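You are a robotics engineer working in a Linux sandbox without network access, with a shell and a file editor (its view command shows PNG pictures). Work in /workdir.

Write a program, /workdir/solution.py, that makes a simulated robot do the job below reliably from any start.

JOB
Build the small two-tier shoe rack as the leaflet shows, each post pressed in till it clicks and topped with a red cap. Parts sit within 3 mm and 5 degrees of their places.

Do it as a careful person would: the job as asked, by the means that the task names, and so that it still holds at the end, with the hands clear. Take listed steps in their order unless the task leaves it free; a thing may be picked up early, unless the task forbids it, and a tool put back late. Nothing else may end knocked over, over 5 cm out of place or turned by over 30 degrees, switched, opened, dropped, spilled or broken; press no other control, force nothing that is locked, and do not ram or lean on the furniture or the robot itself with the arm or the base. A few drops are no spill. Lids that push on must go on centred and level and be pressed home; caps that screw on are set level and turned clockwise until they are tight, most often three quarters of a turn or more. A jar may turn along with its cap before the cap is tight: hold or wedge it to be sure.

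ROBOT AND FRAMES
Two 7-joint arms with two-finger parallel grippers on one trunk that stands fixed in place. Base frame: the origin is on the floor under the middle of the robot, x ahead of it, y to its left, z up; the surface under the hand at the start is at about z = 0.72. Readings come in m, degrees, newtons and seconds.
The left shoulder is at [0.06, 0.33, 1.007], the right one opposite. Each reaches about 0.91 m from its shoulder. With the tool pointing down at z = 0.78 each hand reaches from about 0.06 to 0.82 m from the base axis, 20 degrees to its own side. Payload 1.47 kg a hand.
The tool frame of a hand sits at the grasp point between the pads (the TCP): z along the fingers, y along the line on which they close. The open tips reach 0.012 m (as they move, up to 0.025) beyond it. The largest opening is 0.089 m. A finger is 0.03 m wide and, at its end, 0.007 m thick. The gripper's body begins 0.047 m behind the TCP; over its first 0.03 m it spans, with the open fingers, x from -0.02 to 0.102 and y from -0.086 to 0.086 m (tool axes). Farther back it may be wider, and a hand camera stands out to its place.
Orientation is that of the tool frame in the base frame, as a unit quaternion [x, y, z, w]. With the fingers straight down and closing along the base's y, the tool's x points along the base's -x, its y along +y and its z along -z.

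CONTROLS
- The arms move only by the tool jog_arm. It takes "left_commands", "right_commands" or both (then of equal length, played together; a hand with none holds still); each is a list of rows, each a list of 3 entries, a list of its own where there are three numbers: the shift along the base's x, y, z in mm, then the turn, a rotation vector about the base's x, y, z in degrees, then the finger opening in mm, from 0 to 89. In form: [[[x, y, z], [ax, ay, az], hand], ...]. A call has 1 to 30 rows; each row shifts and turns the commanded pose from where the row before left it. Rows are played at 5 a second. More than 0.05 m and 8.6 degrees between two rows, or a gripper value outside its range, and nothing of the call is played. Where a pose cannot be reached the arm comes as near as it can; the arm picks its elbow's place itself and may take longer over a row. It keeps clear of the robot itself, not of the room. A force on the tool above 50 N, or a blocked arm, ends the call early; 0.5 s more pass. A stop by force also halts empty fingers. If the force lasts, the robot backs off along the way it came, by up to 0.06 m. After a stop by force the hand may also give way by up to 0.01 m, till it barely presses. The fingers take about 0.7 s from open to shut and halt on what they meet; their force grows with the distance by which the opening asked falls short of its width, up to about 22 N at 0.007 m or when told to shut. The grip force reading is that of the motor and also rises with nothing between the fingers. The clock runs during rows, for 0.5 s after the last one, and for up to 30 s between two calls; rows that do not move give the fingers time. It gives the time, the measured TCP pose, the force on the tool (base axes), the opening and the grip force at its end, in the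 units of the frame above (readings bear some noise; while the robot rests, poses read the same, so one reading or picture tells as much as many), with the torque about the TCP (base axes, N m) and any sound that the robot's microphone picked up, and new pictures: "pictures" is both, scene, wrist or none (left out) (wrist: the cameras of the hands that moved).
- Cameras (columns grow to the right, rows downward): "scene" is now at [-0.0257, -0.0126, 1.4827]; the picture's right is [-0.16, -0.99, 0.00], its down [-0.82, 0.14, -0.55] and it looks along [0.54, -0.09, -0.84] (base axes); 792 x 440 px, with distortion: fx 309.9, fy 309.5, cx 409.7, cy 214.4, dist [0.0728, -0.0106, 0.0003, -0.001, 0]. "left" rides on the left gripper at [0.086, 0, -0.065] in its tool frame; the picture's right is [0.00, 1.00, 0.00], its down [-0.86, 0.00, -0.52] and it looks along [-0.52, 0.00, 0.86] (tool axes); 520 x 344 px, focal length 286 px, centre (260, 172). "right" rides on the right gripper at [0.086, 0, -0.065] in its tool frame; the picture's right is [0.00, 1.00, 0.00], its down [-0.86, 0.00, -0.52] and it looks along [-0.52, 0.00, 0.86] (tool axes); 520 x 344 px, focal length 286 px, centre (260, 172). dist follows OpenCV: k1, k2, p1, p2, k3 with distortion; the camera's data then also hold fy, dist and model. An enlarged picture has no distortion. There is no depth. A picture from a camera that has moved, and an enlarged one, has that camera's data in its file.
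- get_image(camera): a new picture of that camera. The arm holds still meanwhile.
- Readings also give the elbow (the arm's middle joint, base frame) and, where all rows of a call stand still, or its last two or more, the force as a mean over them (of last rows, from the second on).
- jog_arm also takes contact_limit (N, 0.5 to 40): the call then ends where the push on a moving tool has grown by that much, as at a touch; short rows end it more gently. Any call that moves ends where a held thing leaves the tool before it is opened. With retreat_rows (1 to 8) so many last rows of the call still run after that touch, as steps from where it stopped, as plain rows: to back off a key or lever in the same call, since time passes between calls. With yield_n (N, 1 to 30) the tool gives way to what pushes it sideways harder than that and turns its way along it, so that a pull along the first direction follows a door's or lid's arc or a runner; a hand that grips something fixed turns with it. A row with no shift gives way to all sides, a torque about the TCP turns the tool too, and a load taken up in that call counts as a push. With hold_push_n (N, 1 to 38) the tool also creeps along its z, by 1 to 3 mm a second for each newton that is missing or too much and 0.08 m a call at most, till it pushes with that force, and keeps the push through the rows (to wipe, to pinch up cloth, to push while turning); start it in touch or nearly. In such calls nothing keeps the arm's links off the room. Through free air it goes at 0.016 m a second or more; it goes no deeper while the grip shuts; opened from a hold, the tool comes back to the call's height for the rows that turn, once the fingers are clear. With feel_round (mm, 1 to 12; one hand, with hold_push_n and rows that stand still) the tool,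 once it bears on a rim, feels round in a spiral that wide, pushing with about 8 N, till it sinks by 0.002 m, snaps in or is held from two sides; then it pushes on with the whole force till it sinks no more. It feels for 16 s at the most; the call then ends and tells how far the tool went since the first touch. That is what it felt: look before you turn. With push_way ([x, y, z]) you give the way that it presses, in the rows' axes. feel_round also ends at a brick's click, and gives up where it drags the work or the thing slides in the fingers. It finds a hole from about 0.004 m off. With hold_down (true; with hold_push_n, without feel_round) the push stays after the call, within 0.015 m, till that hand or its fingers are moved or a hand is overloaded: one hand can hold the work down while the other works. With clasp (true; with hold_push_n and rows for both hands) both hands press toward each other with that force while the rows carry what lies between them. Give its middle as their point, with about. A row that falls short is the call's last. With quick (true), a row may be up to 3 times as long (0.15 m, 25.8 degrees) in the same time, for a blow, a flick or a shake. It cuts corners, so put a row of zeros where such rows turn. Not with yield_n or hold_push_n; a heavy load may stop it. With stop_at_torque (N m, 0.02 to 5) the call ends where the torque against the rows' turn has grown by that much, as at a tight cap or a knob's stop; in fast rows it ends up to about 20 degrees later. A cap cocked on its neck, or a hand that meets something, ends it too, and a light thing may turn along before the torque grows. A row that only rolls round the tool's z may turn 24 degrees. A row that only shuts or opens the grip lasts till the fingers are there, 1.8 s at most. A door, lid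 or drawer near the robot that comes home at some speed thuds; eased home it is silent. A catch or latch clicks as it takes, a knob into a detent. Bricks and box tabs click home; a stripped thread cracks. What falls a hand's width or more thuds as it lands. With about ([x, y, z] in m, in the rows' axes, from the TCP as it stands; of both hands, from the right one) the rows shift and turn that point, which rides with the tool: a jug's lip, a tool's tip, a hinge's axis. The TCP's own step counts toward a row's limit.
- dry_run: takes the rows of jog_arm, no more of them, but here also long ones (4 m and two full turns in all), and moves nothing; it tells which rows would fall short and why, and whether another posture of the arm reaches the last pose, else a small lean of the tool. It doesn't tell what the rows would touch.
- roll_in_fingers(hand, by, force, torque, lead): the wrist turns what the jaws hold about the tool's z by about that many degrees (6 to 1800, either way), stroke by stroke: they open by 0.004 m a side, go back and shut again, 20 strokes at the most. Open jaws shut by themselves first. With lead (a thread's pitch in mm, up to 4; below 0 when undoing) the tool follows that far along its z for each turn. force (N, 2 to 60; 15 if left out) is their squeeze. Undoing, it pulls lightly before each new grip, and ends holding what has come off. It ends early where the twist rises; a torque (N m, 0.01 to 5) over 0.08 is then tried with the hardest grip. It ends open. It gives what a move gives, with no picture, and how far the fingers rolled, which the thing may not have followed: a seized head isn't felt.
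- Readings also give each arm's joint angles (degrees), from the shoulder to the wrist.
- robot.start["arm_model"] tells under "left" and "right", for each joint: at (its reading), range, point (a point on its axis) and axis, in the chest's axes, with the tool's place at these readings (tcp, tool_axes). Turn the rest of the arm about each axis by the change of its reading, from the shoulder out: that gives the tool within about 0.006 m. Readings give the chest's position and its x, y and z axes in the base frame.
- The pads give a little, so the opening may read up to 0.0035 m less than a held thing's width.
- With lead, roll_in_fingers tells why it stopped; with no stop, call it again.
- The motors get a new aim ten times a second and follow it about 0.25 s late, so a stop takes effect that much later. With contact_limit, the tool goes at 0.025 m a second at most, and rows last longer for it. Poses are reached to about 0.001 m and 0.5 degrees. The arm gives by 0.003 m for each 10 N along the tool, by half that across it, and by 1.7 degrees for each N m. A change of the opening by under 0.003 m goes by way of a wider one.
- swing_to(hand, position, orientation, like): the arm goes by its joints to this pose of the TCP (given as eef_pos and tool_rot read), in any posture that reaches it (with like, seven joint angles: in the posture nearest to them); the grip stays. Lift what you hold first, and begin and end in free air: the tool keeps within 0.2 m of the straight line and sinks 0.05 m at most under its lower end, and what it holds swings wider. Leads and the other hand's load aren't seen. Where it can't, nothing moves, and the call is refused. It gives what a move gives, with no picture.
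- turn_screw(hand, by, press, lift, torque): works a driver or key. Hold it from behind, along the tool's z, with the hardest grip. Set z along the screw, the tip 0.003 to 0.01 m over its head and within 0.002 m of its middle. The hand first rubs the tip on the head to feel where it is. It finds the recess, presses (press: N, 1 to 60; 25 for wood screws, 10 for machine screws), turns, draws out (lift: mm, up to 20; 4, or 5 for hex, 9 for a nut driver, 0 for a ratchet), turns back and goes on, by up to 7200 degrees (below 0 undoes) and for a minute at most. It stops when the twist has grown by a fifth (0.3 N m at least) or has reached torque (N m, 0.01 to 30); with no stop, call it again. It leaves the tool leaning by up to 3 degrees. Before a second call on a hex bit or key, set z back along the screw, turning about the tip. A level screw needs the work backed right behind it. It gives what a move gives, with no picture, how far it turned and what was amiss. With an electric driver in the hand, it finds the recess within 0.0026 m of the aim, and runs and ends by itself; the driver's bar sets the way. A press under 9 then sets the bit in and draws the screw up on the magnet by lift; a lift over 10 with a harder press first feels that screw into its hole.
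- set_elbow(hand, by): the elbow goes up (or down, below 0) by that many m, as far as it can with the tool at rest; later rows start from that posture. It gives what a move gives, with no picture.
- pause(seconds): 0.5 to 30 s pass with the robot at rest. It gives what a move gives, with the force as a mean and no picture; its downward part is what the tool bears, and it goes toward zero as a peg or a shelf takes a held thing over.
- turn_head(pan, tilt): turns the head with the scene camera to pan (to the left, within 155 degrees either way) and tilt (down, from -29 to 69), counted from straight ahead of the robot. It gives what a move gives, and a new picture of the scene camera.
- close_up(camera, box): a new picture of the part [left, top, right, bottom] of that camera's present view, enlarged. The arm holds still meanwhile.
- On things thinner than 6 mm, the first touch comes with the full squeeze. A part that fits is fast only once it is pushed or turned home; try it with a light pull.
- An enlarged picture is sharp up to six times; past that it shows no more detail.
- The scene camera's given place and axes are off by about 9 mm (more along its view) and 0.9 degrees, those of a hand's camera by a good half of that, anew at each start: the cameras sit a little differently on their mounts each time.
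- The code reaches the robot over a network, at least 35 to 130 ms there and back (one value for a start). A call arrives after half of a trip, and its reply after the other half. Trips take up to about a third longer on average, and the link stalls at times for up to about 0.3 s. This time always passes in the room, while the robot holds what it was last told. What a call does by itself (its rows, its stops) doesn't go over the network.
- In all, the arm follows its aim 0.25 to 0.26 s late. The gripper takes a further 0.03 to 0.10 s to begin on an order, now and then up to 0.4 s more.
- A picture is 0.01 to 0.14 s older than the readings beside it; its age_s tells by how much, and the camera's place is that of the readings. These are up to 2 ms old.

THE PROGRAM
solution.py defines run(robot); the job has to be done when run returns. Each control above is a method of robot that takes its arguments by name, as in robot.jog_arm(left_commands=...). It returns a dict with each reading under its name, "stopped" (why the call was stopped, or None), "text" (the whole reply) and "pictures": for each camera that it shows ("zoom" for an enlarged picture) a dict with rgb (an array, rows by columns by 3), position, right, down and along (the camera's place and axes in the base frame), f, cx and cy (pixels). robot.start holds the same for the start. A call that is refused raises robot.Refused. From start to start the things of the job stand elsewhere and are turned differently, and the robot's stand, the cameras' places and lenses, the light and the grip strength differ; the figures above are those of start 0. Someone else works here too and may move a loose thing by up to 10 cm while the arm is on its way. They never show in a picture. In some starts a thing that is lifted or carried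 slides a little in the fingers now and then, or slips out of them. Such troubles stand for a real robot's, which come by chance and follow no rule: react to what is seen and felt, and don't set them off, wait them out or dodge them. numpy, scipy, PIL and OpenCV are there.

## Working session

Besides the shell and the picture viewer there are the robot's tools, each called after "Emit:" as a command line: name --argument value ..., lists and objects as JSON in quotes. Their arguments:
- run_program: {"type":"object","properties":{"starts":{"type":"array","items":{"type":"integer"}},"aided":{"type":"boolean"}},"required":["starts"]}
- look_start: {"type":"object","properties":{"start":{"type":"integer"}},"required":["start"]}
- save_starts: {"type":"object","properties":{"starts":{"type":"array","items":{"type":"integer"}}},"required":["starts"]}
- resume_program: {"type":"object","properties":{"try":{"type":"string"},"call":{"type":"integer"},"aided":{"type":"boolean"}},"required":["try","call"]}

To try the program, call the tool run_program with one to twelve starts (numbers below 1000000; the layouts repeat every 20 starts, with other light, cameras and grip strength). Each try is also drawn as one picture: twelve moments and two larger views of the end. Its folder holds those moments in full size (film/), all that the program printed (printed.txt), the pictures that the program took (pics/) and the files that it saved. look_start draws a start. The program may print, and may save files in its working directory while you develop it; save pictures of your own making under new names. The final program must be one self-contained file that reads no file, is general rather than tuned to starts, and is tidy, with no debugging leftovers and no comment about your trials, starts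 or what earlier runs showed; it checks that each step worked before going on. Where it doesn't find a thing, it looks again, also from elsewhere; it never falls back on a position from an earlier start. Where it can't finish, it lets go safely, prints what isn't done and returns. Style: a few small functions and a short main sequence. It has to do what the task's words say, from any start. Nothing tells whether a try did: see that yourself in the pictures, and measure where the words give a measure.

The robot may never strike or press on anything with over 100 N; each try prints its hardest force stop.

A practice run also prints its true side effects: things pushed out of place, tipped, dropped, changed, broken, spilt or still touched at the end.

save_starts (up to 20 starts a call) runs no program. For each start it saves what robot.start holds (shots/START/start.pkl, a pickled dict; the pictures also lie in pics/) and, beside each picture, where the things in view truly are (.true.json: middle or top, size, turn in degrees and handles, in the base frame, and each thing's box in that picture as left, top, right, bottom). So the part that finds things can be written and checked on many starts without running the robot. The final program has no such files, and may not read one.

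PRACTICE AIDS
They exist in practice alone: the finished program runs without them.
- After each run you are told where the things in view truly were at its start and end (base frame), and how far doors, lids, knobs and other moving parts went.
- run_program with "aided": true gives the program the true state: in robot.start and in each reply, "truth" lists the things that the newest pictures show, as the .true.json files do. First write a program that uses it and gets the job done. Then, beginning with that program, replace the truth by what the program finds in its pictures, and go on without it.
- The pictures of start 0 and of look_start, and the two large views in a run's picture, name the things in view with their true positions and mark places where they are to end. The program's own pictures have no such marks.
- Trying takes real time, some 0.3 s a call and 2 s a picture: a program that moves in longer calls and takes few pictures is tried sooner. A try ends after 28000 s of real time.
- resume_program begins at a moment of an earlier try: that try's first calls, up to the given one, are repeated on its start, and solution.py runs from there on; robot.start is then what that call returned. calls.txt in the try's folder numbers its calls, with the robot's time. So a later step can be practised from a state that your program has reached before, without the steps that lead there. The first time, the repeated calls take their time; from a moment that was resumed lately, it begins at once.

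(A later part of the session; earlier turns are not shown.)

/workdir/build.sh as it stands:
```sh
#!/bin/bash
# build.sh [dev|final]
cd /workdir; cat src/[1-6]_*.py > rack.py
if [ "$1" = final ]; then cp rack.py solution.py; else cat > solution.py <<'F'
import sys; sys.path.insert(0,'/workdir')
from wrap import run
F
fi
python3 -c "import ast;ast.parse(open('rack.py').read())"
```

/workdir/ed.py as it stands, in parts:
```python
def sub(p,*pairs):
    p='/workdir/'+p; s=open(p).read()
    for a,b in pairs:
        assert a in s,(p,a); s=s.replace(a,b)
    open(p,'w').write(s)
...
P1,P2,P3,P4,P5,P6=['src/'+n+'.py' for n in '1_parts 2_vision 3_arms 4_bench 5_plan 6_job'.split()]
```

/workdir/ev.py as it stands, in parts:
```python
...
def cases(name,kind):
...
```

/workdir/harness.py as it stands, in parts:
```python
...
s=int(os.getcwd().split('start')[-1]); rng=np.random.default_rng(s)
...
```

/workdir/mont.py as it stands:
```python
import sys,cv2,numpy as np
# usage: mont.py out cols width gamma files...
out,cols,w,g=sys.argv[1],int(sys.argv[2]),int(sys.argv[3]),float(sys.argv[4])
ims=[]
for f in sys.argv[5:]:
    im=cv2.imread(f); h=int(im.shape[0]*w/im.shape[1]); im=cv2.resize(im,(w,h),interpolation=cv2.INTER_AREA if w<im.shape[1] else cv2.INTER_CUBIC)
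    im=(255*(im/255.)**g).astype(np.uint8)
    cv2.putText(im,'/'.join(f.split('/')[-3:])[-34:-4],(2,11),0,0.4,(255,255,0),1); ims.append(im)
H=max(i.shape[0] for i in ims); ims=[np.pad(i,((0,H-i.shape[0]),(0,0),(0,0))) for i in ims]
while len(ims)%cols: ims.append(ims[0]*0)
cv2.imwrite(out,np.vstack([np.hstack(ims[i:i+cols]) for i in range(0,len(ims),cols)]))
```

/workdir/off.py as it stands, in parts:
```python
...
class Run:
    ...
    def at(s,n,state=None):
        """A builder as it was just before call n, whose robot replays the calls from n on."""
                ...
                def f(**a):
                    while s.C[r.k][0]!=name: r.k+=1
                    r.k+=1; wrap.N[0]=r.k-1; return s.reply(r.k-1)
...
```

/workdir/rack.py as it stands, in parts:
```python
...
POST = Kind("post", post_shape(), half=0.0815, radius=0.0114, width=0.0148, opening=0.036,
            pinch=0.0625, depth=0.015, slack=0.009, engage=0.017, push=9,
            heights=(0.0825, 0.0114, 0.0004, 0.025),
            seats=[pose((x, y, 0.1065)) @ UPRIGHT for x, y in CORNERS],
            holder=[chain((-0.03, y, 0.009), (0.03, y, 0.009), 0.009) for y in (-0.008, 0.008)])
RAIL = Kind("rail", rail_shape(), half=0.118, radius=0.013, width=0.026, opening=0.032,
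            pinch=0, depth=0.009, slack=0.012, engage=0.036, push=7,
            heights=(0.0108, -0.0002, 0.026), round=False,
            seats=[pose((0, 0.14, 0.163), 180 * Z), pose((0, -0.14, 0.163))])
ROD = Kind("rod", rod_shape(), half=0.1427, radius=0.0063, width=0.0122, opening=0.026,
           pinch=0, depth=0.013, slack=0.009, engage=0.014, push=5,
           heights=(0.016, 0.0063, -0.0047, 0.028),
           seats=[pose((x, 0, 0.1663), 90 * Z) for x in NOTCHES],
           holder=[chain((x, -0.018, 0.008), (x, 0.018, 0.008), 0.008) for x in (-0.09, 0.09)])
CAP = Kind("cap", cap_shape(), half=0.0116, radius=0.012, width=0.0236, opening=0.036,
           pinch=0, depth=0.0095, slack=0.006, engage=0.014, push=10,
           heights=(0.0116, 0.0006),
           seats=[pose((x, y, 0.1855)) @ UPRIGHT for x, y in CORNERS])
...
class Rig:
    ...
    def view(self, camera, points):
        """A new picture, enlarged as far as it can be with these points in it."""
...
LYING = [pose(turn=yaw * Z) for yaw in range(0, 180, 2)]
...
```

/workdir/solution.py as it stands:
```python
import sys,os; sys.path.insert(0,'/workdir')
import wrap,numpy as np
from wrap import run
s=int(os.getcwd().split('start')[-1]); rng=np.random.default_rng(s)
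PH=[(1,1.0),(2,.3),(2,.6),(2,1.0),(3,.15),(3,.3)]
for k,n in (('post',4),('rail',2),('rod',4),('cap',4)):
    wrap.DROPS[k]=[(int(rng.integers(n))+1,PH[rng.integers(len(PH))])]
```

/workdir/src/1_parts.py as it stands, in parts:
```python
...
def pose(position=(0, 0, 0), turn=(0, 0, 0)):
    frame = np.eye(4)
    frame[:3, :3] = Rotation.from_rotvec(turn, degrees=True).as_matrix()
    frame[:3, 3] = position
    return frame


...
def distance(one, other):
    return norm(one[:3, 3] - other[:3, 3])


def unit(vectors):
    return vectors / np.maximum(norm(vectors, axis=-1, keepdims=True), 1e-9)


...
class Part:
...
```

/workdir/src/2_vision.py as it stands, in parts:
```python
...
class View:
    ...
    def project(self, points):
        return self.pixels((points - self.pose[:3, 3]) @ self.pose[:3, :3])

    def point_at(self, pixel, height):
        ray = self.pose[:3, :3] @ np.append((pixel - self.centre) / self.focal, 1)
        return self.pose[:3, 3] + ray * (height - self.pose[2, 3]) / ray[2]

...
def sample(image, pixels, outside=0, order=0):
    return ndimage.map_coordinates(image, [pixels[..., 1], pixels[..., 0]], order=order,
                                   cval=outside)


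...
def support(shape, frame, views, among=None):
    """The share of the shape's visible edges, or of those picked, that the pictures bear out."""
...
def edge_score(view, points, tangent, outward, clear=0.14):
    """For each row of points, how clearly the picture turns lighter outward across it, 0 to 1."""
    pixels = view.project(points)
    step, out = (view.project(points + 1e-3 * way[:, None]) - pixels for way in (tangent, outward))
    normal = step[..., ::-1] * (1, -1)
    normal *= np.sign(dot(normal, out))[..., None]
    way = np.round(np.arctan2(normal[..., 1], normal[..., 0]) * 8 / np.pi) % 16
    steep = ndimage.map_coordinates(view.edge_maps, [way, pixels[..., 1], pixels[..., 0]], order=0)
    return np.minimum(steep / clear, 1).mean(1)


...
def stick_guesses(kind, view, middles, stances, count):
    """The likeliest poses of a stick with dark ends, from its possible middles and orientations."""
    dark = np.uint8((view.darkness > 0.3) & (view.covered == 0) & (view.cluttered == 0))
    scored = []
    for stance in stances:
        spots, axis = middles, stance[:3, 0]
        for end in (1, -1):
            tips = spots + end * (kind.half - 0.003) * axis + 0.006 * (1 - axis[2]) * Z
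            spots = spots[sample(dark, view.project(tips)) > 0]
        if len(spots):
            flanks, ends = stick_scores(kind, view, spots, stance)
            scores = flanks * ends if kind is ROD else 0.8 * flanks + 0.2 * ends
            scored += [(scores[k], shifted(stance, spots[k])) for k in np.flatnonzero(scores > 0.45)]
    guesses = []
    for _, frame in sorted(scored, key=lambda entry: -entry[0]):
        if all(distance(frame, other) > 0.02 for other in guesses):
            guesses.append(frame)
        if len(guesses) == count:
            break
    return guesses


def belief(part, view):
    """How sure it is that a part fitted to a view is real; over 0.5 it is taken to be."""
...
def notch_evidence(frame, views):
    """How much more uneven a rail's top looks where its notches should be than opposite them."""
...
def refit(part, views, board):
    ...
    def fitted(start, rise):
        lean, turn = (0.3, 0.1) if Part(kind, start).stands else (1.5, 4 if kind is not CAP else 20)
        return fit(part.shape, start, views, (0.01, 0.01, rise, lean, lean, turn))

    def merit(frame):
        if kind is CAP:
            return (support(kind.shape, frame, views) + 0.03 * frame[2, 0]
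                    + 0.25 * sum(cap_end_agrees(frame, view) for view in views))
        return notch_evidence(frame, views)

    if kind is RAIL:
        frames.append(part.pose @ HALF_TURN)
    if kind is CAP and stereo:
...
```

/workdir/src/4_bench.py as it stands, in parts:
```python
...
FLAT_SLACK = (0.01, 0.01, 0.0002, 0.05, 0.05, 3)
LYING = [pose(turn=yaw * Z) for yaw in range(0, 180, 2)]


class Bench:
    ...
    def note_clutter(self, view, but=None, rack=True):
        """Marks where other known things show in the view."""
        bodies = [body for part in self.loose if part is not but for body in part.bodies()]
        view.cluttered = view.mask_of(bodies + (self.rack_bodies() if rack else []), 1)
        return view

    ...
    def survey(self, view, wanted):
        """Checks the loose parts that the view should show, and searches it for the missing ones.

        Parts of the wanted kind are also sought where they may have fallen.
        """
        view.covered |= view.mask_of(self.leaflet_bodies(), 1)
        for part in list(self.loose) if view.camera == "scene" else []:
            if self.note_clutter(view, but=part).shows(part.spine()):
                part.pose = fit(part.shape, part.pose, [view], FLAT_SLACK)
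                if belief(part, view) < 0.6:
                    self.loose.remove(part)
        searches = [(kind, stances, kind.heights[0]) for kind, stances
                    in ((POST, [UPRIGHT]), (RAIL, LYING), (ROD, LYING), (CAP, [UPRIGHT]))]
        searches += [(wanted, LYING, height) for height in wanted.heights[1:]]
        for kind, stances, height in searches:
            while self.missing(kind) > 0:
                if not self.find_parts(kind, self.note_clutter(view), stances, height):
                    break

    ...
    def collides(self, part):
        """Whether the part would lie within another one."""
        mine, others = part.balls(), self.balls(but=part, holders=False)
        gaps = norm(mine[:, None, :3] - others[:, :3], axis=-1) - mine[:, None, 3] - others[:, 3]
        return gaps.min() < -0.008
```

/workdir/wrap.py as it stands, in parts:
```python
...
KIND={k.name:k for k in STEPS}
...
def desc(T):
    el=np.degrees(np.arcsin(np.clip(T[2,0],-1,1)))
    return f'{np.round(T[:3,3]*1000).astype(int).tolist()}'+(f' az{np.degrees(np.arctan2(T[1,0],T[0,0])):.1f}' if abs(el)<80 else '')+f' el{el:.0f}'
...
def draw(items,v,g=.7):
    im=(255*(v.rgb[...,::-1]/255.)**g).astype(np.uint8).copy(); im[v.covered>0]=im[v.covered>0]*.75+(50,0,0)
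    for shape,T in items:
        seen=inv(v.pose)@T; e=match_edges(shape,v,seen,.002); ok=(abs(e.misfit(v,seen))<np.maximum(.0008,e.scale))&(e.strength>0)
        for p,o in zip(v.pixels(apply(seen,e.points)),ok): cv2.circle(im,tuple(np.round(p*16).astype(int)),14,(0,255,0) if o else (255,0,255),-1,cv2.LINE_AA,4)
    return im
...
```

```bash
cd /workdir && cat wrap.py off.py ev.py t12.py lg.sh ed.py; ls runs | sed 's/_start.*//' | sort | uniq -c
```

```text
"""Development wrapper: logs calls, estimates against the truth, and overlays."""
import pickle,time,traceback,os,numpy as np,cv2,rack
from rack import *
OUT=None; CALLS=[]; TRUTH={}; N=[0]; T=[0]; DIR='.'; B=[None]; LAST={}
KIND={k.name:k for k in STEPS}
def log(*a):
    OUT.write(f'{N[0]:3d} {T[0]:4.0f} '+' '.join(str(x) for x in a)+'\n'); OUT.flush()
def state(b):
    c=b.bench
    return dict(rack=c.rack,origin=c.origin,leaflet=c.leaflet,built=[(k.name,s) for k,s in c.built],loose=[(p.kind.name,p.pose.copy()) for p in c.loose],mounts=dict(b.rig.mounts),taken=[(p.kind.name,p.pose.copy()) for p in c.taken],
                load=b.load and (b.load.part.kind.name,b.load.grip.copy(),b.load.hand.side,b.load.place.copy(),b.load.grasp.copy()),asked=[h.asked for h in b.rig.hands])
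def restore(b,s):
    c=b.bench; c.rack,c.origin,c.leaflet=s['rack'],s['origin'],s['leaflet']; c.built=[(KIND[k],i) for k,i in s['built']]; c.loose=[Part(KIND[k],p) for k,p in s['loose']]; b.rig.mounts=s['mounts']; c.taken=[Part(KIND[k],p) for k,p in s.get('taken',[])]
    L=s['load'] and (s['load']+('left',pose(),pose()))[:5]; b.load=L and Load(b.rig.hand(L[2]),Part(KIND[L[0]],pose()),L[1],L[3],L[4])
    for h,a in zip(b.rig.hands,s['asked']): h.asked=a
def slim(r):
    r=dict(r); P={}
    for k,v in (r.get('pictures') or {}).items():
        os.makedirs(f'{DIR}/v',exist_ok=True); cv2.imwrite(f'{DIR}/v/{N[0]:03d}_{k}.jpg',v['rgb'][...,::-1],[1,97,cv2.IMWRITE_JPEG_SAMPLING_FACTOR,cv2.IMWRITE_JPEG_SAMPLING_FACTOR_444]); P[k]={a:b for a,b in v.items() if a!='rgb'}
    r['pictures']=P; return r
class Proxy:
    def __init__(s,robot): s.r=robot; s.start=robot.start; s.Refused=robot.Refused; CALLS.append(('start',{},slim(robot.start),None))
    def __getattr__(s,name):
        def f(**k):
            st=B[0] and state(B[0])
            try: r=getattr(s.r,name)(**k)
            except s.Refused as e: N[0]+=1; log('  REFUSED',name,str(e)[:200]); CALLS.append((name,k,{},st)); raise
            N[0]+=1; T[0]=r.get('time',T[0]); CALLS.append((name,k,slim(r),st))
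            if r.get('pictures') and 'truth' in r: TRUTH['t']=r['truth']
            odd=[l for l in r['text'].split('\n') if l and not l.startswith(('left_','right_','left joints','right joints','time','chest','head')) and 'has an f' not in l and 'as much as was asked' not in l and l!='heard: snap' and 'since the first touch' not in l]
            if odd: log('  !',name,' | '.join(odd)[:230])
            if N[0]%50==0: pickle.dump(CALLS,open(f'{DIR}/calls.pkl','wb'))
            return r
        return f
def mm(v): return np.round(np.array(v)*1000,1).tolist()
def err(name,T):
    L=[t for t in TRUTH.get('t',[]) if name in t['name']]
    if not L: return ''
    t=min(L,key=lambda t:norm(np.array(t['centre'])-T[:3,3])); d=T[:3,3]-t['centre']+((0,0,.021) if name=='tier' else 0*Z)
    return f"err{mm(d)}"+(f" y{t['yaw']:.0f}" if name in('rail','rod') else '')+(f" t{t['tilt']}" if t['tilt'] and name!='rod' else '')
def desc(T):
    el=np.degrees(np.arcsin(np.clip(T[2,0],-1,1)))
    return f'{np.round(T[:3,3]*1000).astype(int).tolist()}'+(f' az{np.degrees(np.arctan2(T[1,0],T[0,0])):.1f}' if abs(el)<80 else '')+f' el{el:.0f}'
def tool(T): return f'yaw{(np.degrees(np.arctan2(-T[0,1],T[1,1])))%360:.0f} tilt{np.degrees(np.arcsin(T[2,0])):.0f}'+(f' roll{np.degrees(np.arcsin(T[2,1])):.0f}' if abs(T[2,1])>.05 else '')
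def J(h): return 'J'+str(np.round(h.reading('joint angles')).astype(int).tolist()).replace(' ','')
def draw(items,v,g=.7):
    im=(255*(v.rgb[...,::-1]/255.)**g).astype(np.uint8).copy(); im[v.covered>0]=im[v.covered>0]*.75+(50,0,0)
    for shape,T in items:
        seen=inv(v.pose)@T; e=match_edges(shape,v,seen,.002); ok=(abs(e.misfit(v,seen))<np.maximum(.0008,e.scale))&(e.strength>0)
        for p,o in zip(v.pixels(apply(seen,e.points)),ok): cv2.circle(im,tuple(np.round(p*16).astype(int)),14,(0,255,0) if o else (255,0,255),-1,cv2.LINE_AA,4)
    return im
def save(tag,items,views):
    for k,v in enumerate(views): cv2.imwrite(f'{DIR}/dbg_{N[0]:03d}_{tag}{k}.jpg',draw(items,v))
def hook(owner,name,after=None,before=None,always=None):
    f=getattr(owner,name)
    def g(*a,**k):
        if before: before(*a,**k)
        try: r=f(*a,**k)
        except Setback:
            if always: always(*a,**k)
            raise
        if after: after(r,*a,**k)
        return r
    setattr(owner,name,g)
def install():
    Kind.__repr__=lambda k:k.name; Shape.__repr__=lambda k:"shape"; np.set_printoptions(legacy="1.25",suppress=True)
    hook(View,'__init__',lambda r,v,p,m:setattr(v,'rgb',p['rgb']))
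    hook(Builder,'__init__',lambda r,b,*a:B.__setitem__(0,b))
    hook(rack,'support',lambda r,shape,frame,views,among=None,*a:among or LAST.update(s=r,shape=shape,frame=frame,views=views))
    hook(Setback,'__init__',lambda r,s,m:log('SETBACK',m))
    def cal(r,b,views,ms,*a):
        if len(ms)>1 or r<.65: log('  cal',f'{r:.2f}',mm(b.rack[:3,3]),desc(b.rack),err('tier',b.rack),{c[0]:mm(b.rig.mounts[c][:3,3]) for c in ms} if len(ms)>1 else ''); save('cal',[(b.rack_shape(),b.rack)],views)
    hook(Bench,'calibrate',cal)
    hook(Bench,'find_leaflet',lambda r,b,v:support(LEAFLET,b.leaflet,[v])>.8 or log('  leaflet',desc(b.leaflet),f"{LAST['s']:.2f}"))
    def sur0(b,v,*a): LAST['loose']=list(b.loose)
    def sur(r,b,v,*a):
        f=lambda p:f"{p.kind.name}{np.round(p.pose[:2,3]*1000).astype(int).tolist()}".replace(' ','')+(f'{np.degrees(np.arctan2(p.pose[1,0],p.pose[0,0])):.0f}' if p.kind is RAIL else '')
        log('survey',v.camera,*['+'+f(p) for p in b.loose if p not in LAST['loose']],*['-'+f(p) for p in LAST['loose'] if p not in b.loose],'missing',[b.missing(k) for k in STEPS])
        v.cluttered=v.mask([]); save('survey',[(p.shape,p.pose) for p in b.loose],[v])
    hook(Bench,'survey',sur,sur0)
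    def ch(r,b,k,s,parts): LAST['choice']=f"{k.name} {s} {r[0].hand.side} {r[0].cost:.2f} {desc(r[0].part.pose)} {tool(r[0].grasp)} {'' if r[1] is None else 'via '+desc(r[1])}"
    hook(Builder,'choose',ch)
    hook(rack,'refit',lambda r,p,views,*a:len(views)>1 and LAST.update(lv=views))
    def ex0(b,p):
        q=p.part; v=LAST.get('lv',[]); LAST['seen']=f"look {support(q.shape,q.pose,v):.2f} {err(q.kind.name,q.pose)}"; save('look',[(q.shape,q.pose)],v)
    hook(Builder,'examine',lambda r,b,p:ex0(b,p),None,lambda b,p:(ex0(b,p),log('  ',LAST['choice'],LAST['seen'])))
    hook(Builder,'pick',lambda r,b,p:log('  picked',LAST['last'],p.hand.reading('opening'),J(p.hand)),lambda b,p:log('PICK',LAST['choice'],LAST['seen']))
    def ml0(b): LAST['grip']=b.load.grip.copy()
    def ml(r,b):
        if not b.load: return
        p=b.load.part; h=b.load.hand; g=inv(h.pose)@p.pose; v=LAST['views']
        log('  held',*[f'{support(p.kind.shape,p.pose,[x]):.2f}' for x in v],'slid',mm(g[:3,3]-LAST['grip'][:3,3]),f"{turn_between(LAST['grip'],g)[1]:.1f}",err(p.kind.name,p.pose),tool(h.pose),J(h))
        save('held',[(p.kind.shape,p.pose)],v)
    hook(Builder,'measure_load',ml,ml0,lambda b:ml(0,b))
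    hook(Hand,'lower',lambda r,h,d,force,step:r or log('    touch',mm(h.pose[2,3]),force))
    def mv(r,h,*t,**k):
        if not r or distance(h.pose,t[-1])>.004: log('    short',h.side,mm(h.pose[:3,3]-t[-1][:3,3]),f'{norm(turn_between(h.pose,t[-1])):.1f}',J(h))
    hook(Hand,'move',mv)
    hook(Builder,'pressed_home',lambda r,b,t:LAST.update(pr=f"{r} {mm(b.load.hand.pose[:3,3]-t[:3,3])} F{b.load.hand.reading('contact_force').tolist()}") or r or log('  pressed',LAST['pr']))
    def sd(r,b,k,s,views):
        if len(views)==1: LAST.setdefault('rev',[]).append(f'{k.name[:2]}{r:.2f}'); return
        log('  set',LAST.pop('pr',''),'conf',f"{r:.2f}",err(k.name,b.rack@k.seats[s]),'rack',mm(b.rack[:2,3]-b.origin[:2,3])); save('conf',[(k.shape,LAST['frame'])],LAST['views'])
    hook(Bench,'seated',sd)
    hook(Builder,'review',lambda r,b:log('review',*[x for x in LAST.pop('rev',[]) if float(x[2:])<.7]))
    def fr(r,b,views):
        e=err('tier',b.rack)
        if r<.75 or (e and max(map(abs,eval(e.split(']')[0][3:]+']')[:2]))>1.6): log('  follow',f'{r:.2f}',e); save('fol',[(b.rack_shape(),b.rack)],views)
    hook(Bench,'follow_rack',fr)
    hook(Hand,'press',lambda r,h,f,*a,**k:LAST.get('z',0)-h.pose[2,3]>.003 and log('    pressed on',mm(LAST['z']-h.pose[2,3]),k),lambda h,f,*a,**k:LAST.update(z=h.pose[2,3]))
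    def st(r,b,h,p):
        LAST['last']=f"last {LAST['s']:.2f}"
        save('last',[(p.shape,LAST['frame'])],LAST['views'])
    hook(Builder,'still_there',st)
DROPS={}
def drops(plan):
    """plan: {kind name: [(nth pick, phase), ...]}; opens the fingers for a moment to stand in for a slip."""
    count={}; due=[None]; mv=Hand.move
    def before(b,p):
        k=p.part.kind.name; count[k]=count.get(k,0)+1; due[0]=dict(plan.get(k,[])).get(count[k]); LAST['moves']=0
    hook(Builder,'pick',None,before)
    def move(h,*t,step=0.04):
        b=B[0]
        if not(b and b.load and due[0] is not None): return mv(h,*t,step=step)
        LAST['moves']+=1; n,share=due[0]
        if LAST['moves']!=n: return mv(h,*t,step=step)
        due[0]=None; poses=h.route(t,step); k=max(1,int(share*(len(poses)-1)))
        rows=[[(1000*(q[:3,3]-p[:3,3])).tolist(),turn_between(p,q).tolist(),0 if i<k-1 else 1000*b.load.part.kind.width+6] for i,(p,q) in enumerate(zip(poses[:k+1],poses[1:k+1]))]
        rows+=[[[0,0,0],[0,0,0],rows[-1][2]]]*2+[[[0,0,0],[0,0,0],0]]*3
        for i in range(0,len(rows),30): h.rig.call('jog_arm',**{h.side+'_commands':rows[i:i+30]})
        h.fingers(0); log('DROP',b.load.part.kind.name,n,share,mm(h.pose[:3,3]-b.bench.rack[:3,3])); LAST['dropped']=b.load.part.kind.name; return False
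    Hand.move=move
    def sur(r,b,v,kind):
        if LAST.get('dropped') and v.camera=='scene':
            L=[t for t in TRUTH.get('t',[]) if kind.name in t['name'] and min(distance(pose(t['centre']),b.rack@s) for s in kind.seats)>.01 and (t['tilt']>(12 if kind is ROD else 1) or abs(t['centre'][2]-b.board-kind.heights[0])>.002 or kind is not POST and min([distance(pose(t['centre']),p.pose) for p in b.loose]+[1])>.01)]
            if L: log('  true',*[f"{mm(np.array(t['centre'])-b.rack[:3,3])}y{t['yaw']:.0f}t{t['tilt']}" for t in L]); LAST['dropped']=None
    hook(Bench,'survey',sur)
def run(robot,main=None):
    global OUT
    OUT=open(f'{DIR}/log.txt','w'); install(); DROPS and drops(DROPS); t=time.time(); c=time.process_time()
    try: (main or rack.run)(Proxy(robot))
    except Exception: log(traceback.format_exc()[-1500:]); print('CRASH')
    finally:
        log('END real',round(time.time()-t),'cpu',round(time.process_time()-c)); pickle.dump(CALLS,open(f'{DIR}/calls.pkl','wb'))
"""Offline replay helpers."""
import pickle,sys,time,wrap,rack
from wrap import *
wrap.OUT=sys.stdout; wrap.DIR='/tmp'; install()
class Run:
    def __init__(s,name):
        s.d='/workdir/runs/'+name; s.C=pickle.load(open(s.d+'/calls.pkl','rb'))
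    def reply(s,n):
        r=dict(s.C[n][2]); r['pictures']={k:dict(v,rgb=cv2.imread(f'{s.d}/v/{n:03d}_{k}.jpg')[...,::-1].copy()) for k,v in (r.get('pictures') or {}).items()}
        return r
    def at(s,n,state=None):
        """A builder as it was just before call n, whose robot replays the calls from n on."""
        class Rb:
            start=s.reply(0); Refused=RuntimeError; k=n
            def __getattr__(r,name):
                def f(**a):
                    while s.C[r.k][0]!=name: r.k+=1
                    r.k+=1; wrap.N[0]=r.k-1; return s.reply(r.k-1)
                return f
        b=Builder(Rb())
        for i in range(1,n):
            b.rig.readings.update(s.C[i][2])
            if s.C[i][0]=='turn_head': b.rig.pictures.update(s.reply(i)['pictures'])
            if 'truth' in s.C[i][2] and s.C[i][2].get('pictures'): TRUTH['t']=s.C[i][2]['truth']
        restore(b,s.C[state or n][3]); return b
    def view(s,n,b=None):
        b=b or s.at(n); b.rig.robot.k=n; return b.rig.view(s.C[n][1]['camera'],[(0.5,0,.7),(.4,.1,.7)])
"""ev.py kind runs...: replays the surveys made while a fallen part was missing."""
import os; os.environ['OMP_NUM_THREADS']=os.environ['OPENBLAS_NUM_THREADS']='1'
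from off import *
import glob,re,multiprocessing as mp
wrap.OUT=open('/dev/null','w'); cv2.setNumThreads(1)
def cases(name,kind):
    R=Run(name); out=[]; true=None
    for l in open(R.d+'/log.txt'):
        w=l.split()
        if len(w)<3: continue
        if 'PICK '+kind.name in l and true is not None and norm(np.array(eval(l[l.index('['):l.index(']')+1]))/1000-true)<.02: true=None
        if w[2]=='DROP': now=w[3]
        if w[2]=='true' and now==kind.name:
            n=int(w[0]); true=np.array(eval(l[l.index('['):l.index(']')+1]))/1000+R.C[n][3]['rack'][:3,3]; out.append((name,n,true))
        elif w[2]=='survey' and true is not None and int(w[0])!=out[-1][1]: out.append((name,int(w[0]),true))
    return out
def job(a):
    name,n,true,kn=a; kind=KIND[kn]; R=Run(name); b=R.at(n); B=b.bench; v=R.view(n,b)
    B.loose=[p for p in B.loose if p.kind is not kind or abs(p.pose[2,3]-B.board-kind.heights[0])<.002 and distance(p.pose,pose(true))>.02 and (p.stands or kind is not POST) and abs(p.pose[1,3]-B.rack[1,3])>.19]
    if B.missing(kind)<1: return None
    before=list(B.loose); t=time.time(); B.survey(v,kind); new=[p for p in B.loose if p not in before and p.kind is kind]
    px=v.project(true[None])[0]; vis=(px>20).all() and (px<v.size-20).all() and not sample(v.covered,px[None],1)[0]
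    res=[]
    for p in new:
        e=norm(v.point_at(v.project(p.pose[None,:3,3])[0],true[2])-true); B.note_clutter(v,but=p); res.append((e<.015,round(belief(p,v),2),mm(p.pose[:3,3]-B.rack[:3,3])))
    return name[4:],n,v.camera,vis,res,round(time.time()-t,1)
if __name__=='__main__':
    kind=KIND[sys.argv[1]]; A=[c+(kind.name,) for name in sys.argv[2:] for c in cases(name,kind)[:int(os.environ.get('N',14))]]
    with mp.Pool() as P: out=[r for r in P.map(job,A,1) if r]
    print('views',len(out),'visible',sum(r[3] for r in out),'hits',sum(any(x[0] for x in r[4]) for r in out),'false',sum(not x[0] for r in out for x in r[4]),'time',np.mean([r[5] for r in out]).round(1))
    print('hit',[(r[0],r[1],r[2][0],x[1]) for r in out for x in r[4] if x[0]].__repr__().replace(' ','').replace("'",'').replace('start',''))
    print('missed',[(r[0],r[1],r[2][0]) for r in out if r[3] and not any(x[0] for x in r[4])].__repr__().replace(' ','').replace("'",'').replace('start',''))
    print('false',[(r[0],r[1],r[2][0],x[1:]) for r in out for x in r[4] if not x[0]].__repr__().replace(' ','').replace("'",'').replace('start',''))
from off import *
def look(name,n1,n2,kind,pos):
    R=Run(name); b=R.at(n1); B=b.bench; p=min(B.loose_parts(kind),key=lambda p:norm(p.pose[:2,3]-pos))
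    V=[B.note_clutter(R.view(n),but=p) for n in (n1,n2)]; print(desc(p.pose),err(kind.name,p.pose))
    return b,p,V
if __name__=='__main__':
  for a in (('018_start20',204,206,RAIL,(.385,-.47)),('018_start28',40,42,POST,(.29,-.275))):
    b,p,V=look(*a); sight=p.pose[:3,3]-b.rig.pictures['scene']['position']
    for shift in 0.011*np.array([0*X,-sight/sight[2],sight/sight[2],X,-X,Y,-Y]):
        s,share=refit(Part(p.kind,shifted(p.pose,shift)),V,b.bench.board); print(desc(s.pose),err(p.kind.name,s.pose),round(share,2),[round(belief(s,v),2) for v in V],[round(support(s.shape,s.pose,[v]),2) for v in V])
#!/bin/bash
# lg.sh run [all]: the log without the routine lines
cd /workdir; python3 - "$@" <<'F'
import sys,re,glob
for d in sorted(glob.glob('runs/'+sys.argv[1]+'*' if '_' not in sys.argv[1] else 'runs/'+sys.argv[1])):
    print('==',d); L=open(d+'/log.txt').read().split('\n'); out=[]
    lo,hi=(int(sys.argv[2]),int(sys.argv[3])) if len(sys.argv)>3 else (0,-1)
    for l in L:
        if not l.strip(): continue
        try: n=int(l.split()[0])
        except ValueError: out.append(l); continue
        full=lo<=n<=hi
        if hi>0 and not full: continue
        if re.search(r'survey \w+ missing',l) or re.search(r'review$',l): continue
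        if not full:
            e=re.search(r'err\[([^]]*)\]',l); e=max(abs(float(x)) for x in e.group(1).split(',')) if e else 0
            f=lambda k:float(re.search(k+r' ([0-9.]+)',l).group(1)) if re.search(k+r' ([0-9.]+)',l) else 1
            if 'PICK' in l and e<1.5 and f('look')>.7 and 'via' not in l: last=l; continue
            if 'picked' in l and f('last')>.6: continue
            if ' held ' in l and 'slid [' in l and e<1.7 and max(float(x) for x in l.split('held')[1].split('slid')[0].split())>.7 and max(abs(float(x)) for x in re.search(r'slid \[([^]]*)\]',l).group(1).split(','))<2.5: continue
            if ' set ' in l and e<2 and f('conf')>.65 and max(abs(float(x)) for x in re.search(r'rack \[([^]]*)\]',l).group(1).split(','))<3: continue
            if '  short' in l and max(abs(float(x)) for x in re.search(r'\[([^]]*)\]',l).group(1).split(','))<8: continue
            if 'survey' in l and n<42 or ' cal ' in l and e<1 and f('cal')>.8: continue
        out.append(re.sub(r' J\[.*','',l) if '  short' not in l else l)
    print('\n'.join(re.sub(r'\s+',' ',x.replace(', ',','))[:150] for x in out[:int(sys.argv[4]) if len(sys.argv)>4 else 45]))
F
def sub(p,*pairs):
    p='/workdir/'+p; s=open(p).read()
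    for a,b in pairs:
        assert a in s,(p,a); s=s.replace(a,b)
    open(p,'w').write(s)
def cut(p,a,b,new):
    p='/workdir/'+p; s=open(p).read(); i=s.index(a); j=s.index(b,i) if b else len(s); open(p,'w').write(s[:i]+new+s[j:])
P1,P2,P3,P4,P5,P6=['src/'+n+'.py' for n in '1_parts 2_vision 3_arms 4_bench 5_plan 6_job'.split()]
      1 002
      1 003
      1 004
      1 005
      1 006
      1 007
      1 008
      3 009
      4 010
      4 011
      1 012
      1 013
      1 014
      4 015
     12 016
     10 017
      3 018
      1 019
      1 020
      8 021
```

```bash
cd /workdir && ./build.sh dev && time python3 ev.py post 021_start{40,41,43,46,48,57}; grep -h "true\|DROP" runs/021_start{40,41,43,46,48,57}/log.txt
```

```text
views 46 visible 37 hits 4 false 5 time 1.8
hit [(43,123,s,0.62),(48,60,s,0.65),(48,168,s,0.62),(57,58,s,1.0)]
missed [(40,121,s),(40,124,r),(40,126,r),(40,128,r),(40,130,r),(40,170,s),(40,173,r),(40,175,r),(41,142,s),(41,143,s),(41,145,r),(41,149,r),(41,151,r),(41,155,l),(41,157,l),(41,211,s),(41,212,s),(41,214,r),(41,218,r),(41,220,r),(46,124,s),(46,125,s),(46,127,r),(46,131,r),(46,172,s),(46,173,s),(46,175,r),(46,178,s),(46,179,s),(46,181,r),(46,183,r),(46,185,r),(46,187,r)]
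false [(40,130,r,(0.58,[75.9,-42.9,25.0])),(41,157,l,(0.59,[-29.0,255.6,11.4])),(46,131,r,(0.58,[-55.8,-31.7,0.4])),(46,175,r,(0.54,[-62.2,-363.7,0.4])),(46,187,r,(0.57,[77.7,-47.3,11.4]))]
118  180 DROP post 3 0.15 [83.8, -308.6, 238.2]
121  183   true [82.5, -249.7, 24.0]y47t102
139  226 DROP post 3 0.3 [86.5, -273.1, 237.8]
142  229   true [72.4, -200.7, 33.0]y11t91
120  186 DROP post 2 1.0 [79.2, -342.7, 238.1]
123  190   true [159.0, -390.0, 11.8]y-132t101
357  622 DROP rail 1 1.0 [-5.6, -276.0, 70.2]
509  839 DROP rod 1 1.0 [-24.4, 364.9, 48.6]
513  844   true [-23.5, 365.0, 15.5]y0t11
637 1034 DROP cap 3 0.3 [-164.1, -160.5, 239.0]
120  195 DROP post 3 0.3 [87.6, -282.0, 239.9]
124  200   true [57.3, -232.7, 26.5]y135t77
 56  120 DROP post 2 0.6 [-60.6, -343.6, 200.1]
 60  126   true [-33.3, -432.5, 11.7]y145t101
 55  117 DROP post 3 0.15 [-118.1, -299.3, 241.5]
 58  123   true [-168.5, -231.3, 12.4]y-10t90
264  436 DROP rail 2 0.6 [113.0, -278.5, 166.8]
384  609   true [-36.9, 286.0, 22.0]y-19t39
400  640 DROP rod 3 0.3 [-33.0, 200.9, 242.2]
404  644   true [6.1, 160.1, 6.0]y0t101
real	0m47.437s
user	1m29.900s
sys	0m0.528s
```

```bash
cd /workdir && python3 mont.py m.jpg 3 600 0.7 runs/021_start40/v/{121,124,126}_zoom.jpg runs/021_start41/v/{142,145,149}_zoom.jpg runs/021_start46/v/{124,127,131}_zoom.jpg
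```

```text
(no output)
```

View /workdir/m.jpg

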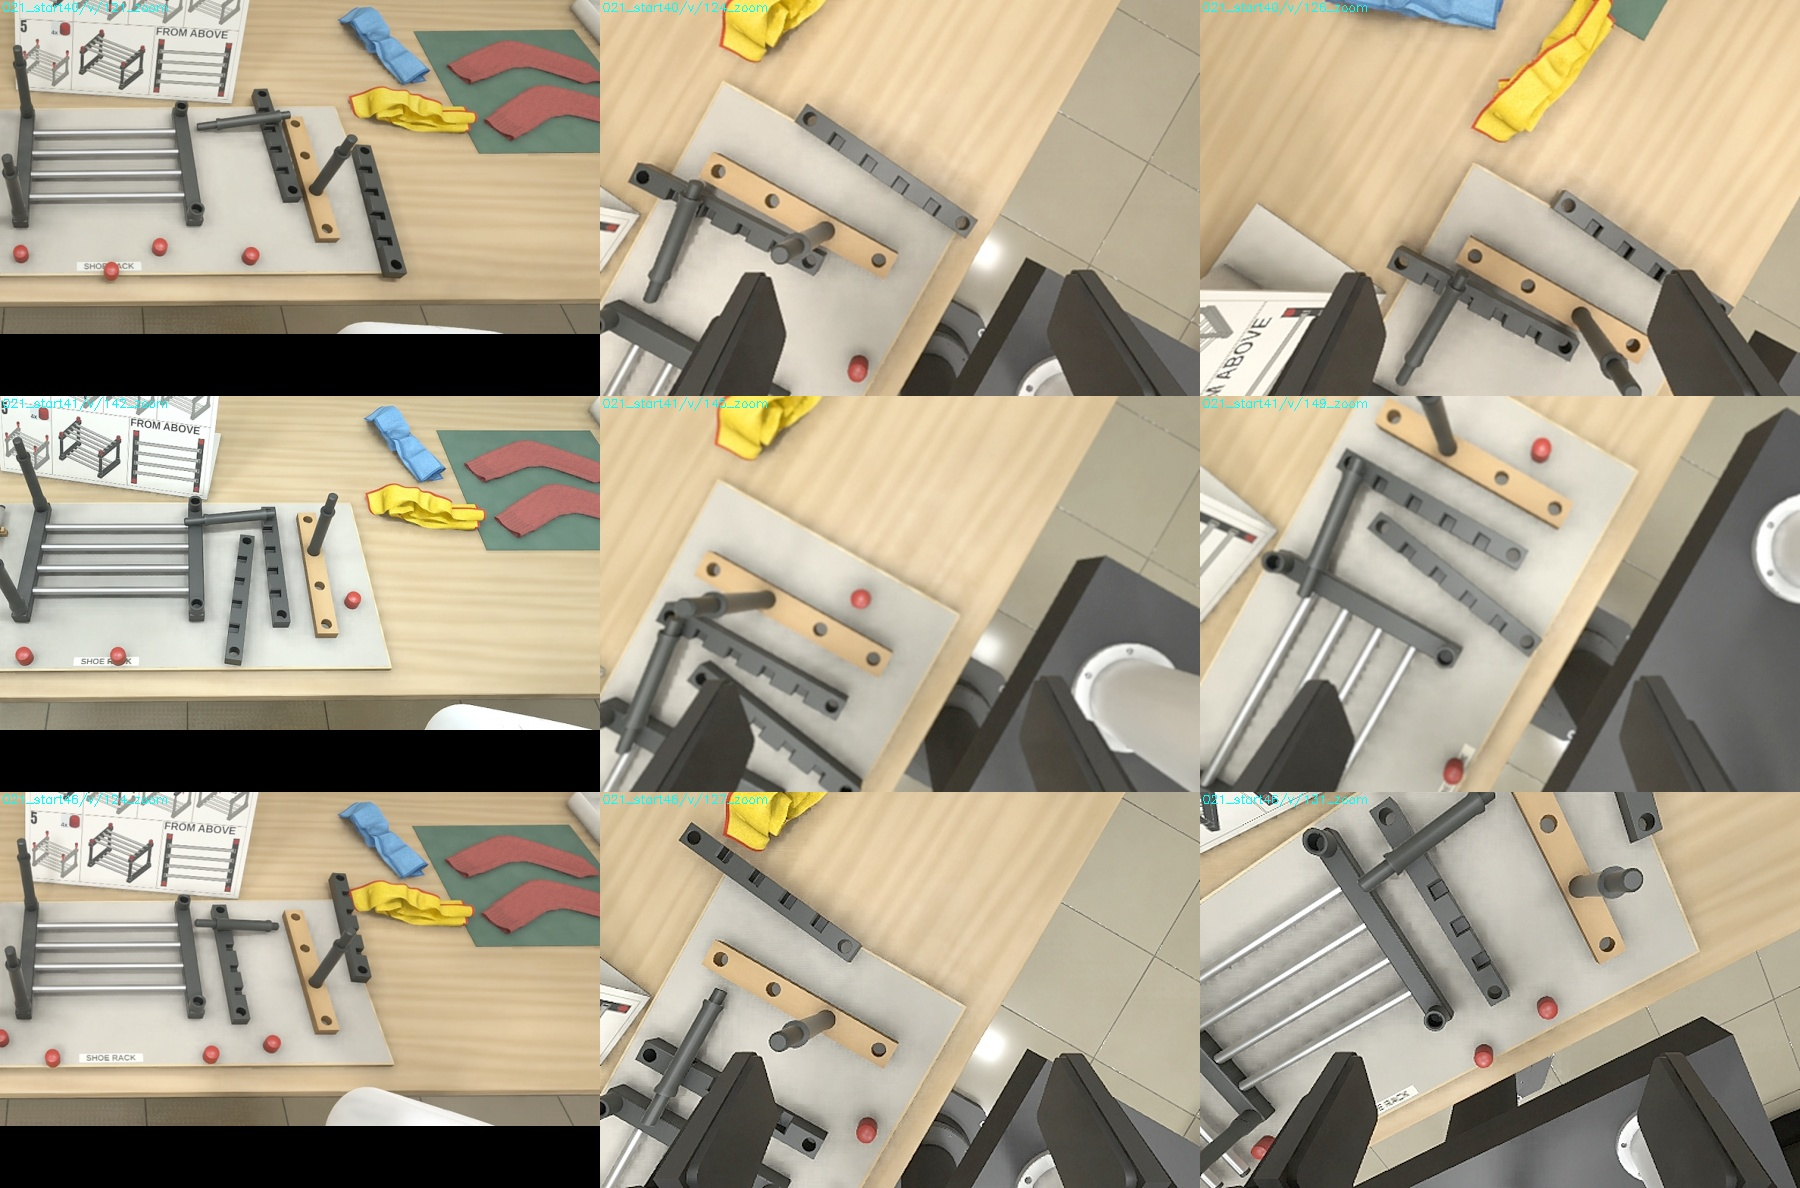

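```bash
cd /workdir && cp -r src src_021 && python3 - <<'E'
from ed import *
sub(P2,("""    return np.minimum(steep / clear, 1).mean(1)
""","""    return np.where(sample(view.cluttered, pixels + 3 * unit(normal)), 0.4, np.minimum(steep / clear, 1)).mean(1)
"""),
("""    dark = np.uint8((view.darkness > 0.3) & (view.covered == 0) & (view.cluttered == 0))
    scored = []
    for stance in stances:
        spots, axis = middles, stance[:3, 0]
        for end in (1, -1):
            tips = spots + end * (kind.half - 0.003) * axis + 0.006 * (1 - axis[2]) * Z
            spots = spots[sample(dark, view.project(tips)) > 0]
""","""    dark = np.uint8((view.darkness > 0.3) & (view.covered == 0))
    bare = dark & (view.cluttered == 0)
    scored = []
    for stance in stances:
        spots, axis = middles, stance[:3, 0]
        reach, top = (kind.half - 0.003) * axis, 0.006 * (1 - abs(axis[2])) * Z
        for end in (reach, -reach):
            spots = spots[sample(dark, view.project(spots + end + top)) > 0]
        shares = (-1, 1) if kind is ROD else np.linspace(-1, 1, 8)
        spots = spots[sample(bare, view.project(spots[:, None] + np.outer(shares, reach) + top)).mean(1) >= 0.5]
"""),
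("""        lean, turn = (0.3, 0.1) if Part(kind, start).stands else (1.5, 4 if kind is not CAP else 20)
""","""        lean, turn = (0.3, 0.1) if Part(kind, start).stands else (1.5, 4 if kind is not CAP else 20)
        lean = 8 if kind is POST and lean > 1 else lean
"""),
("""        return notch_evidence(frame, views)

    if kind is RAIL:
""","""        return notch_evidence(frame, views) if kind is RAIL else support(part.shape, frame, views)

    if kind is RAIL or kind is POST and not part.stands:
"""))
sub(P4,("""        searches += [(wanted, LYING, height) for height in wanted.heights[1:]]
""","""        searches += [(wanted, LYING, height) for height in wanted.heights[1:]]
        searches += [(wanted, ASLANT, 0.024)] * (wanted is POST)
"""),
("""LYING = [pose(turn=yaw * Z) for yaw in range(0, 180, 2)]
""","""LYING = [pose(turn=yaw * Z) for yaw in range(0, 180, 2)]
ASLANT = [pose(turn=yaw * Z) @ pose(turn=12 * Y) for yaw in range(0, 360, 3)]
"""))
E
./build.sh dev && time python3 ev.py post 021_start{40,41,43,46,48,57}
```

```text
views 46 visible 37 hits 16 false 9 time 3.1
hit [(40,124,r,0.71),(40,126,r,0.79),(40,128,r,0.96),(40,130,r,1.0),(40,173,r,0.93),(40,175,r,0.51),(41,143,s,0.89),(43,123,s,0.64),(46,124,s,1.0),(46,131,r,0.98),(46,172,s,0.99),(46,178,s,1.0),(46,185,r,0.91),(48,60,s,0.65),(48,168,s,0.62),(57,58,s,0.98)]
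missed [(40,121,s),(40,170,s),(41,142,s),(41,145,r),(41,149,r),(41,151,r),(41,155,l),(41,157,l),(41,211,s),(41,212,s),(41,214,r),(41,218,r),(41,220,r),(46,125,s),(46,127,r),(46,173,s),(46,175,r),(46,179,s),(46,181,r),(46,183,r),(46,187,r)]
false [(40,122,s,(0.67,[75.5,-203.6,24.0])),(40,170,s,(0.53,[70.2,-200.7,24.0])),(40,171,s,(0.51,[62.1,-194.4,24.0])),(41,157,l,(0.59,[-36.8,254.5,11.4])),(41,212,s,(0.57,[-31.1,258.0,11.4])),(41,216,r,(0.53,[79.2,-257.5,82.5])),(46,175,r,(0.52,[-62.6,-363.6,0.4])),(46,179,s,(0.59,[38.4,276.4,25.0])),(46,187,r,(0.55,[59.4,-249.8,25.0]))]
real	1m17.259s
user	2m26.829s
sys	0m0.462s
```

```bash
cd /workdir && cat > t15.py <<'E'
"""t15.py kind run:n ...: shows the best guesses of the fallen-part searches."""
from off import *
import ev
wrap.OUT=open('/dev/null','w')
kind=KIND[sys.argv[1]]; ims=[]
for a in sys.argv[2:]:
    name,n=a.split(':'); name=name if '_' in name else '021_start'+name; n=int(n); true=[c for c in ev.cases(name,kind) if c[1]==n][0][2]
    R=Run(name); b=R.at(n); B=b.bench; v=R.view(n,b)
    B.loose=[p for p in B.loose if p.kind is not kind or abs(p.pose[2,3]-B.board-kind.heights[0])<.002 and distance(p.pose,pose(true))>.02 and (p.stands or kind is not POST) and abs(p.pose[1,3]-B.rack[1,3])>.19]
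    seen=[]; f=rack.refit
    def g(p,views,board):
        r=f(p,views,board); p=r[0]
        if p.kind is kind: seen.append((belief(p,v),r[1],norm(v.point_at(v.project(p.pose[None,:3,3])[0],true[2])-true),B.collides(p),p))
        return r
    rack.refit=g; B.survey(v,kind); rack.refit=f
    seen.sort(key=lambda s:-s[0]); near=sorted([s for s in seen if s[2]<.02],key=lambda s:-s[0]-s[1])[:1]
    print(a,[(round(s[0],2),round(s[1],2),round(s[2]*1000),bool(s[3]),desc(s[4].pose)) for s in seen[:1]+near])
    B.loose=[p for p in B.loose if p not in [s[4] for s in seen]]; B.note_clutter(v)
    im=draw([(s[4].shape,s[4].pose) for s in seen[:1]+near],v); im[v.cluttered>0]=im[v.cluttered>0]*.8+(0,0,40)
    c=v.project(np.array([true]+[s[4].pose[:3,3] for s in seen[:1]])); r=0.12*v.focal/norm(true-v.pose[:3,3]); lo=np.maximum(c.min(0)-r,0).astype(int); hi=(c.max(0)+r).astype(int)
    cv2.imwrite(f'/tmp/g_{a[-6:].replace(":","_")}.jpg',im[lo[1]:hi[1],lo[0]:hi[0]]); ims.append(f'/tmp/g_{a[-6:].replace(":","_")}.jpg')
os.system('python3 mont.py m.jpg 4 420 1 '+' '.join(ims))
E
python3 t15.py post 40:121 40:122 41:142 41:149 41:157 46:127 46:175 46:179
```

```text
40:121 [(0.7, 0.78, 8, True, '[575, -295, 731] az96.8 el-4'), (0.7, 0.78, 8, True, '[575, -295, 731] az96.8 el-4')]
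40:122 [(0.67, 0.67, 47, False, '[546, -233, 755] az110.2 el11')]
41:142 [(0.55, 0.57, 44, True, '[529, -42, 756] az-84.8 el-1'), (0.5, 0.98, 2, True, '[551, -80, 756] az95.6 el-2')]
41:149 [(0.67, 0.96, 5, True, '[553, -73, 742] az95.3 el-3'), (0.67, 0.96, 5, True, '[553, -73, 742] az95.3 el-3')]
41:157 [(0.59, 0.59, 454, False, '[434, 375, 742] az-1.7 el2'), (0.17, 0.86, 14, True, '[542, -77, 742] az96.1 el-0')]
46:127 [(0.71, 0.83, 9, True, '[528, -270, 754] az83.8 el-13'), (0.71, 0.83, 9, True, '[528, -270, 754] az83.8 el-13')]
46:175 [(0.86, 0.86, 7, True, '[532, -258, 742] az93.1 el3'), (0.86, 0.86, 7, True, '[532, -258, 742] az93.1 el3')]
46:179 [(0.59, 0.59, 509, False, '[508, 247, 756] az95.1 el1')]
```

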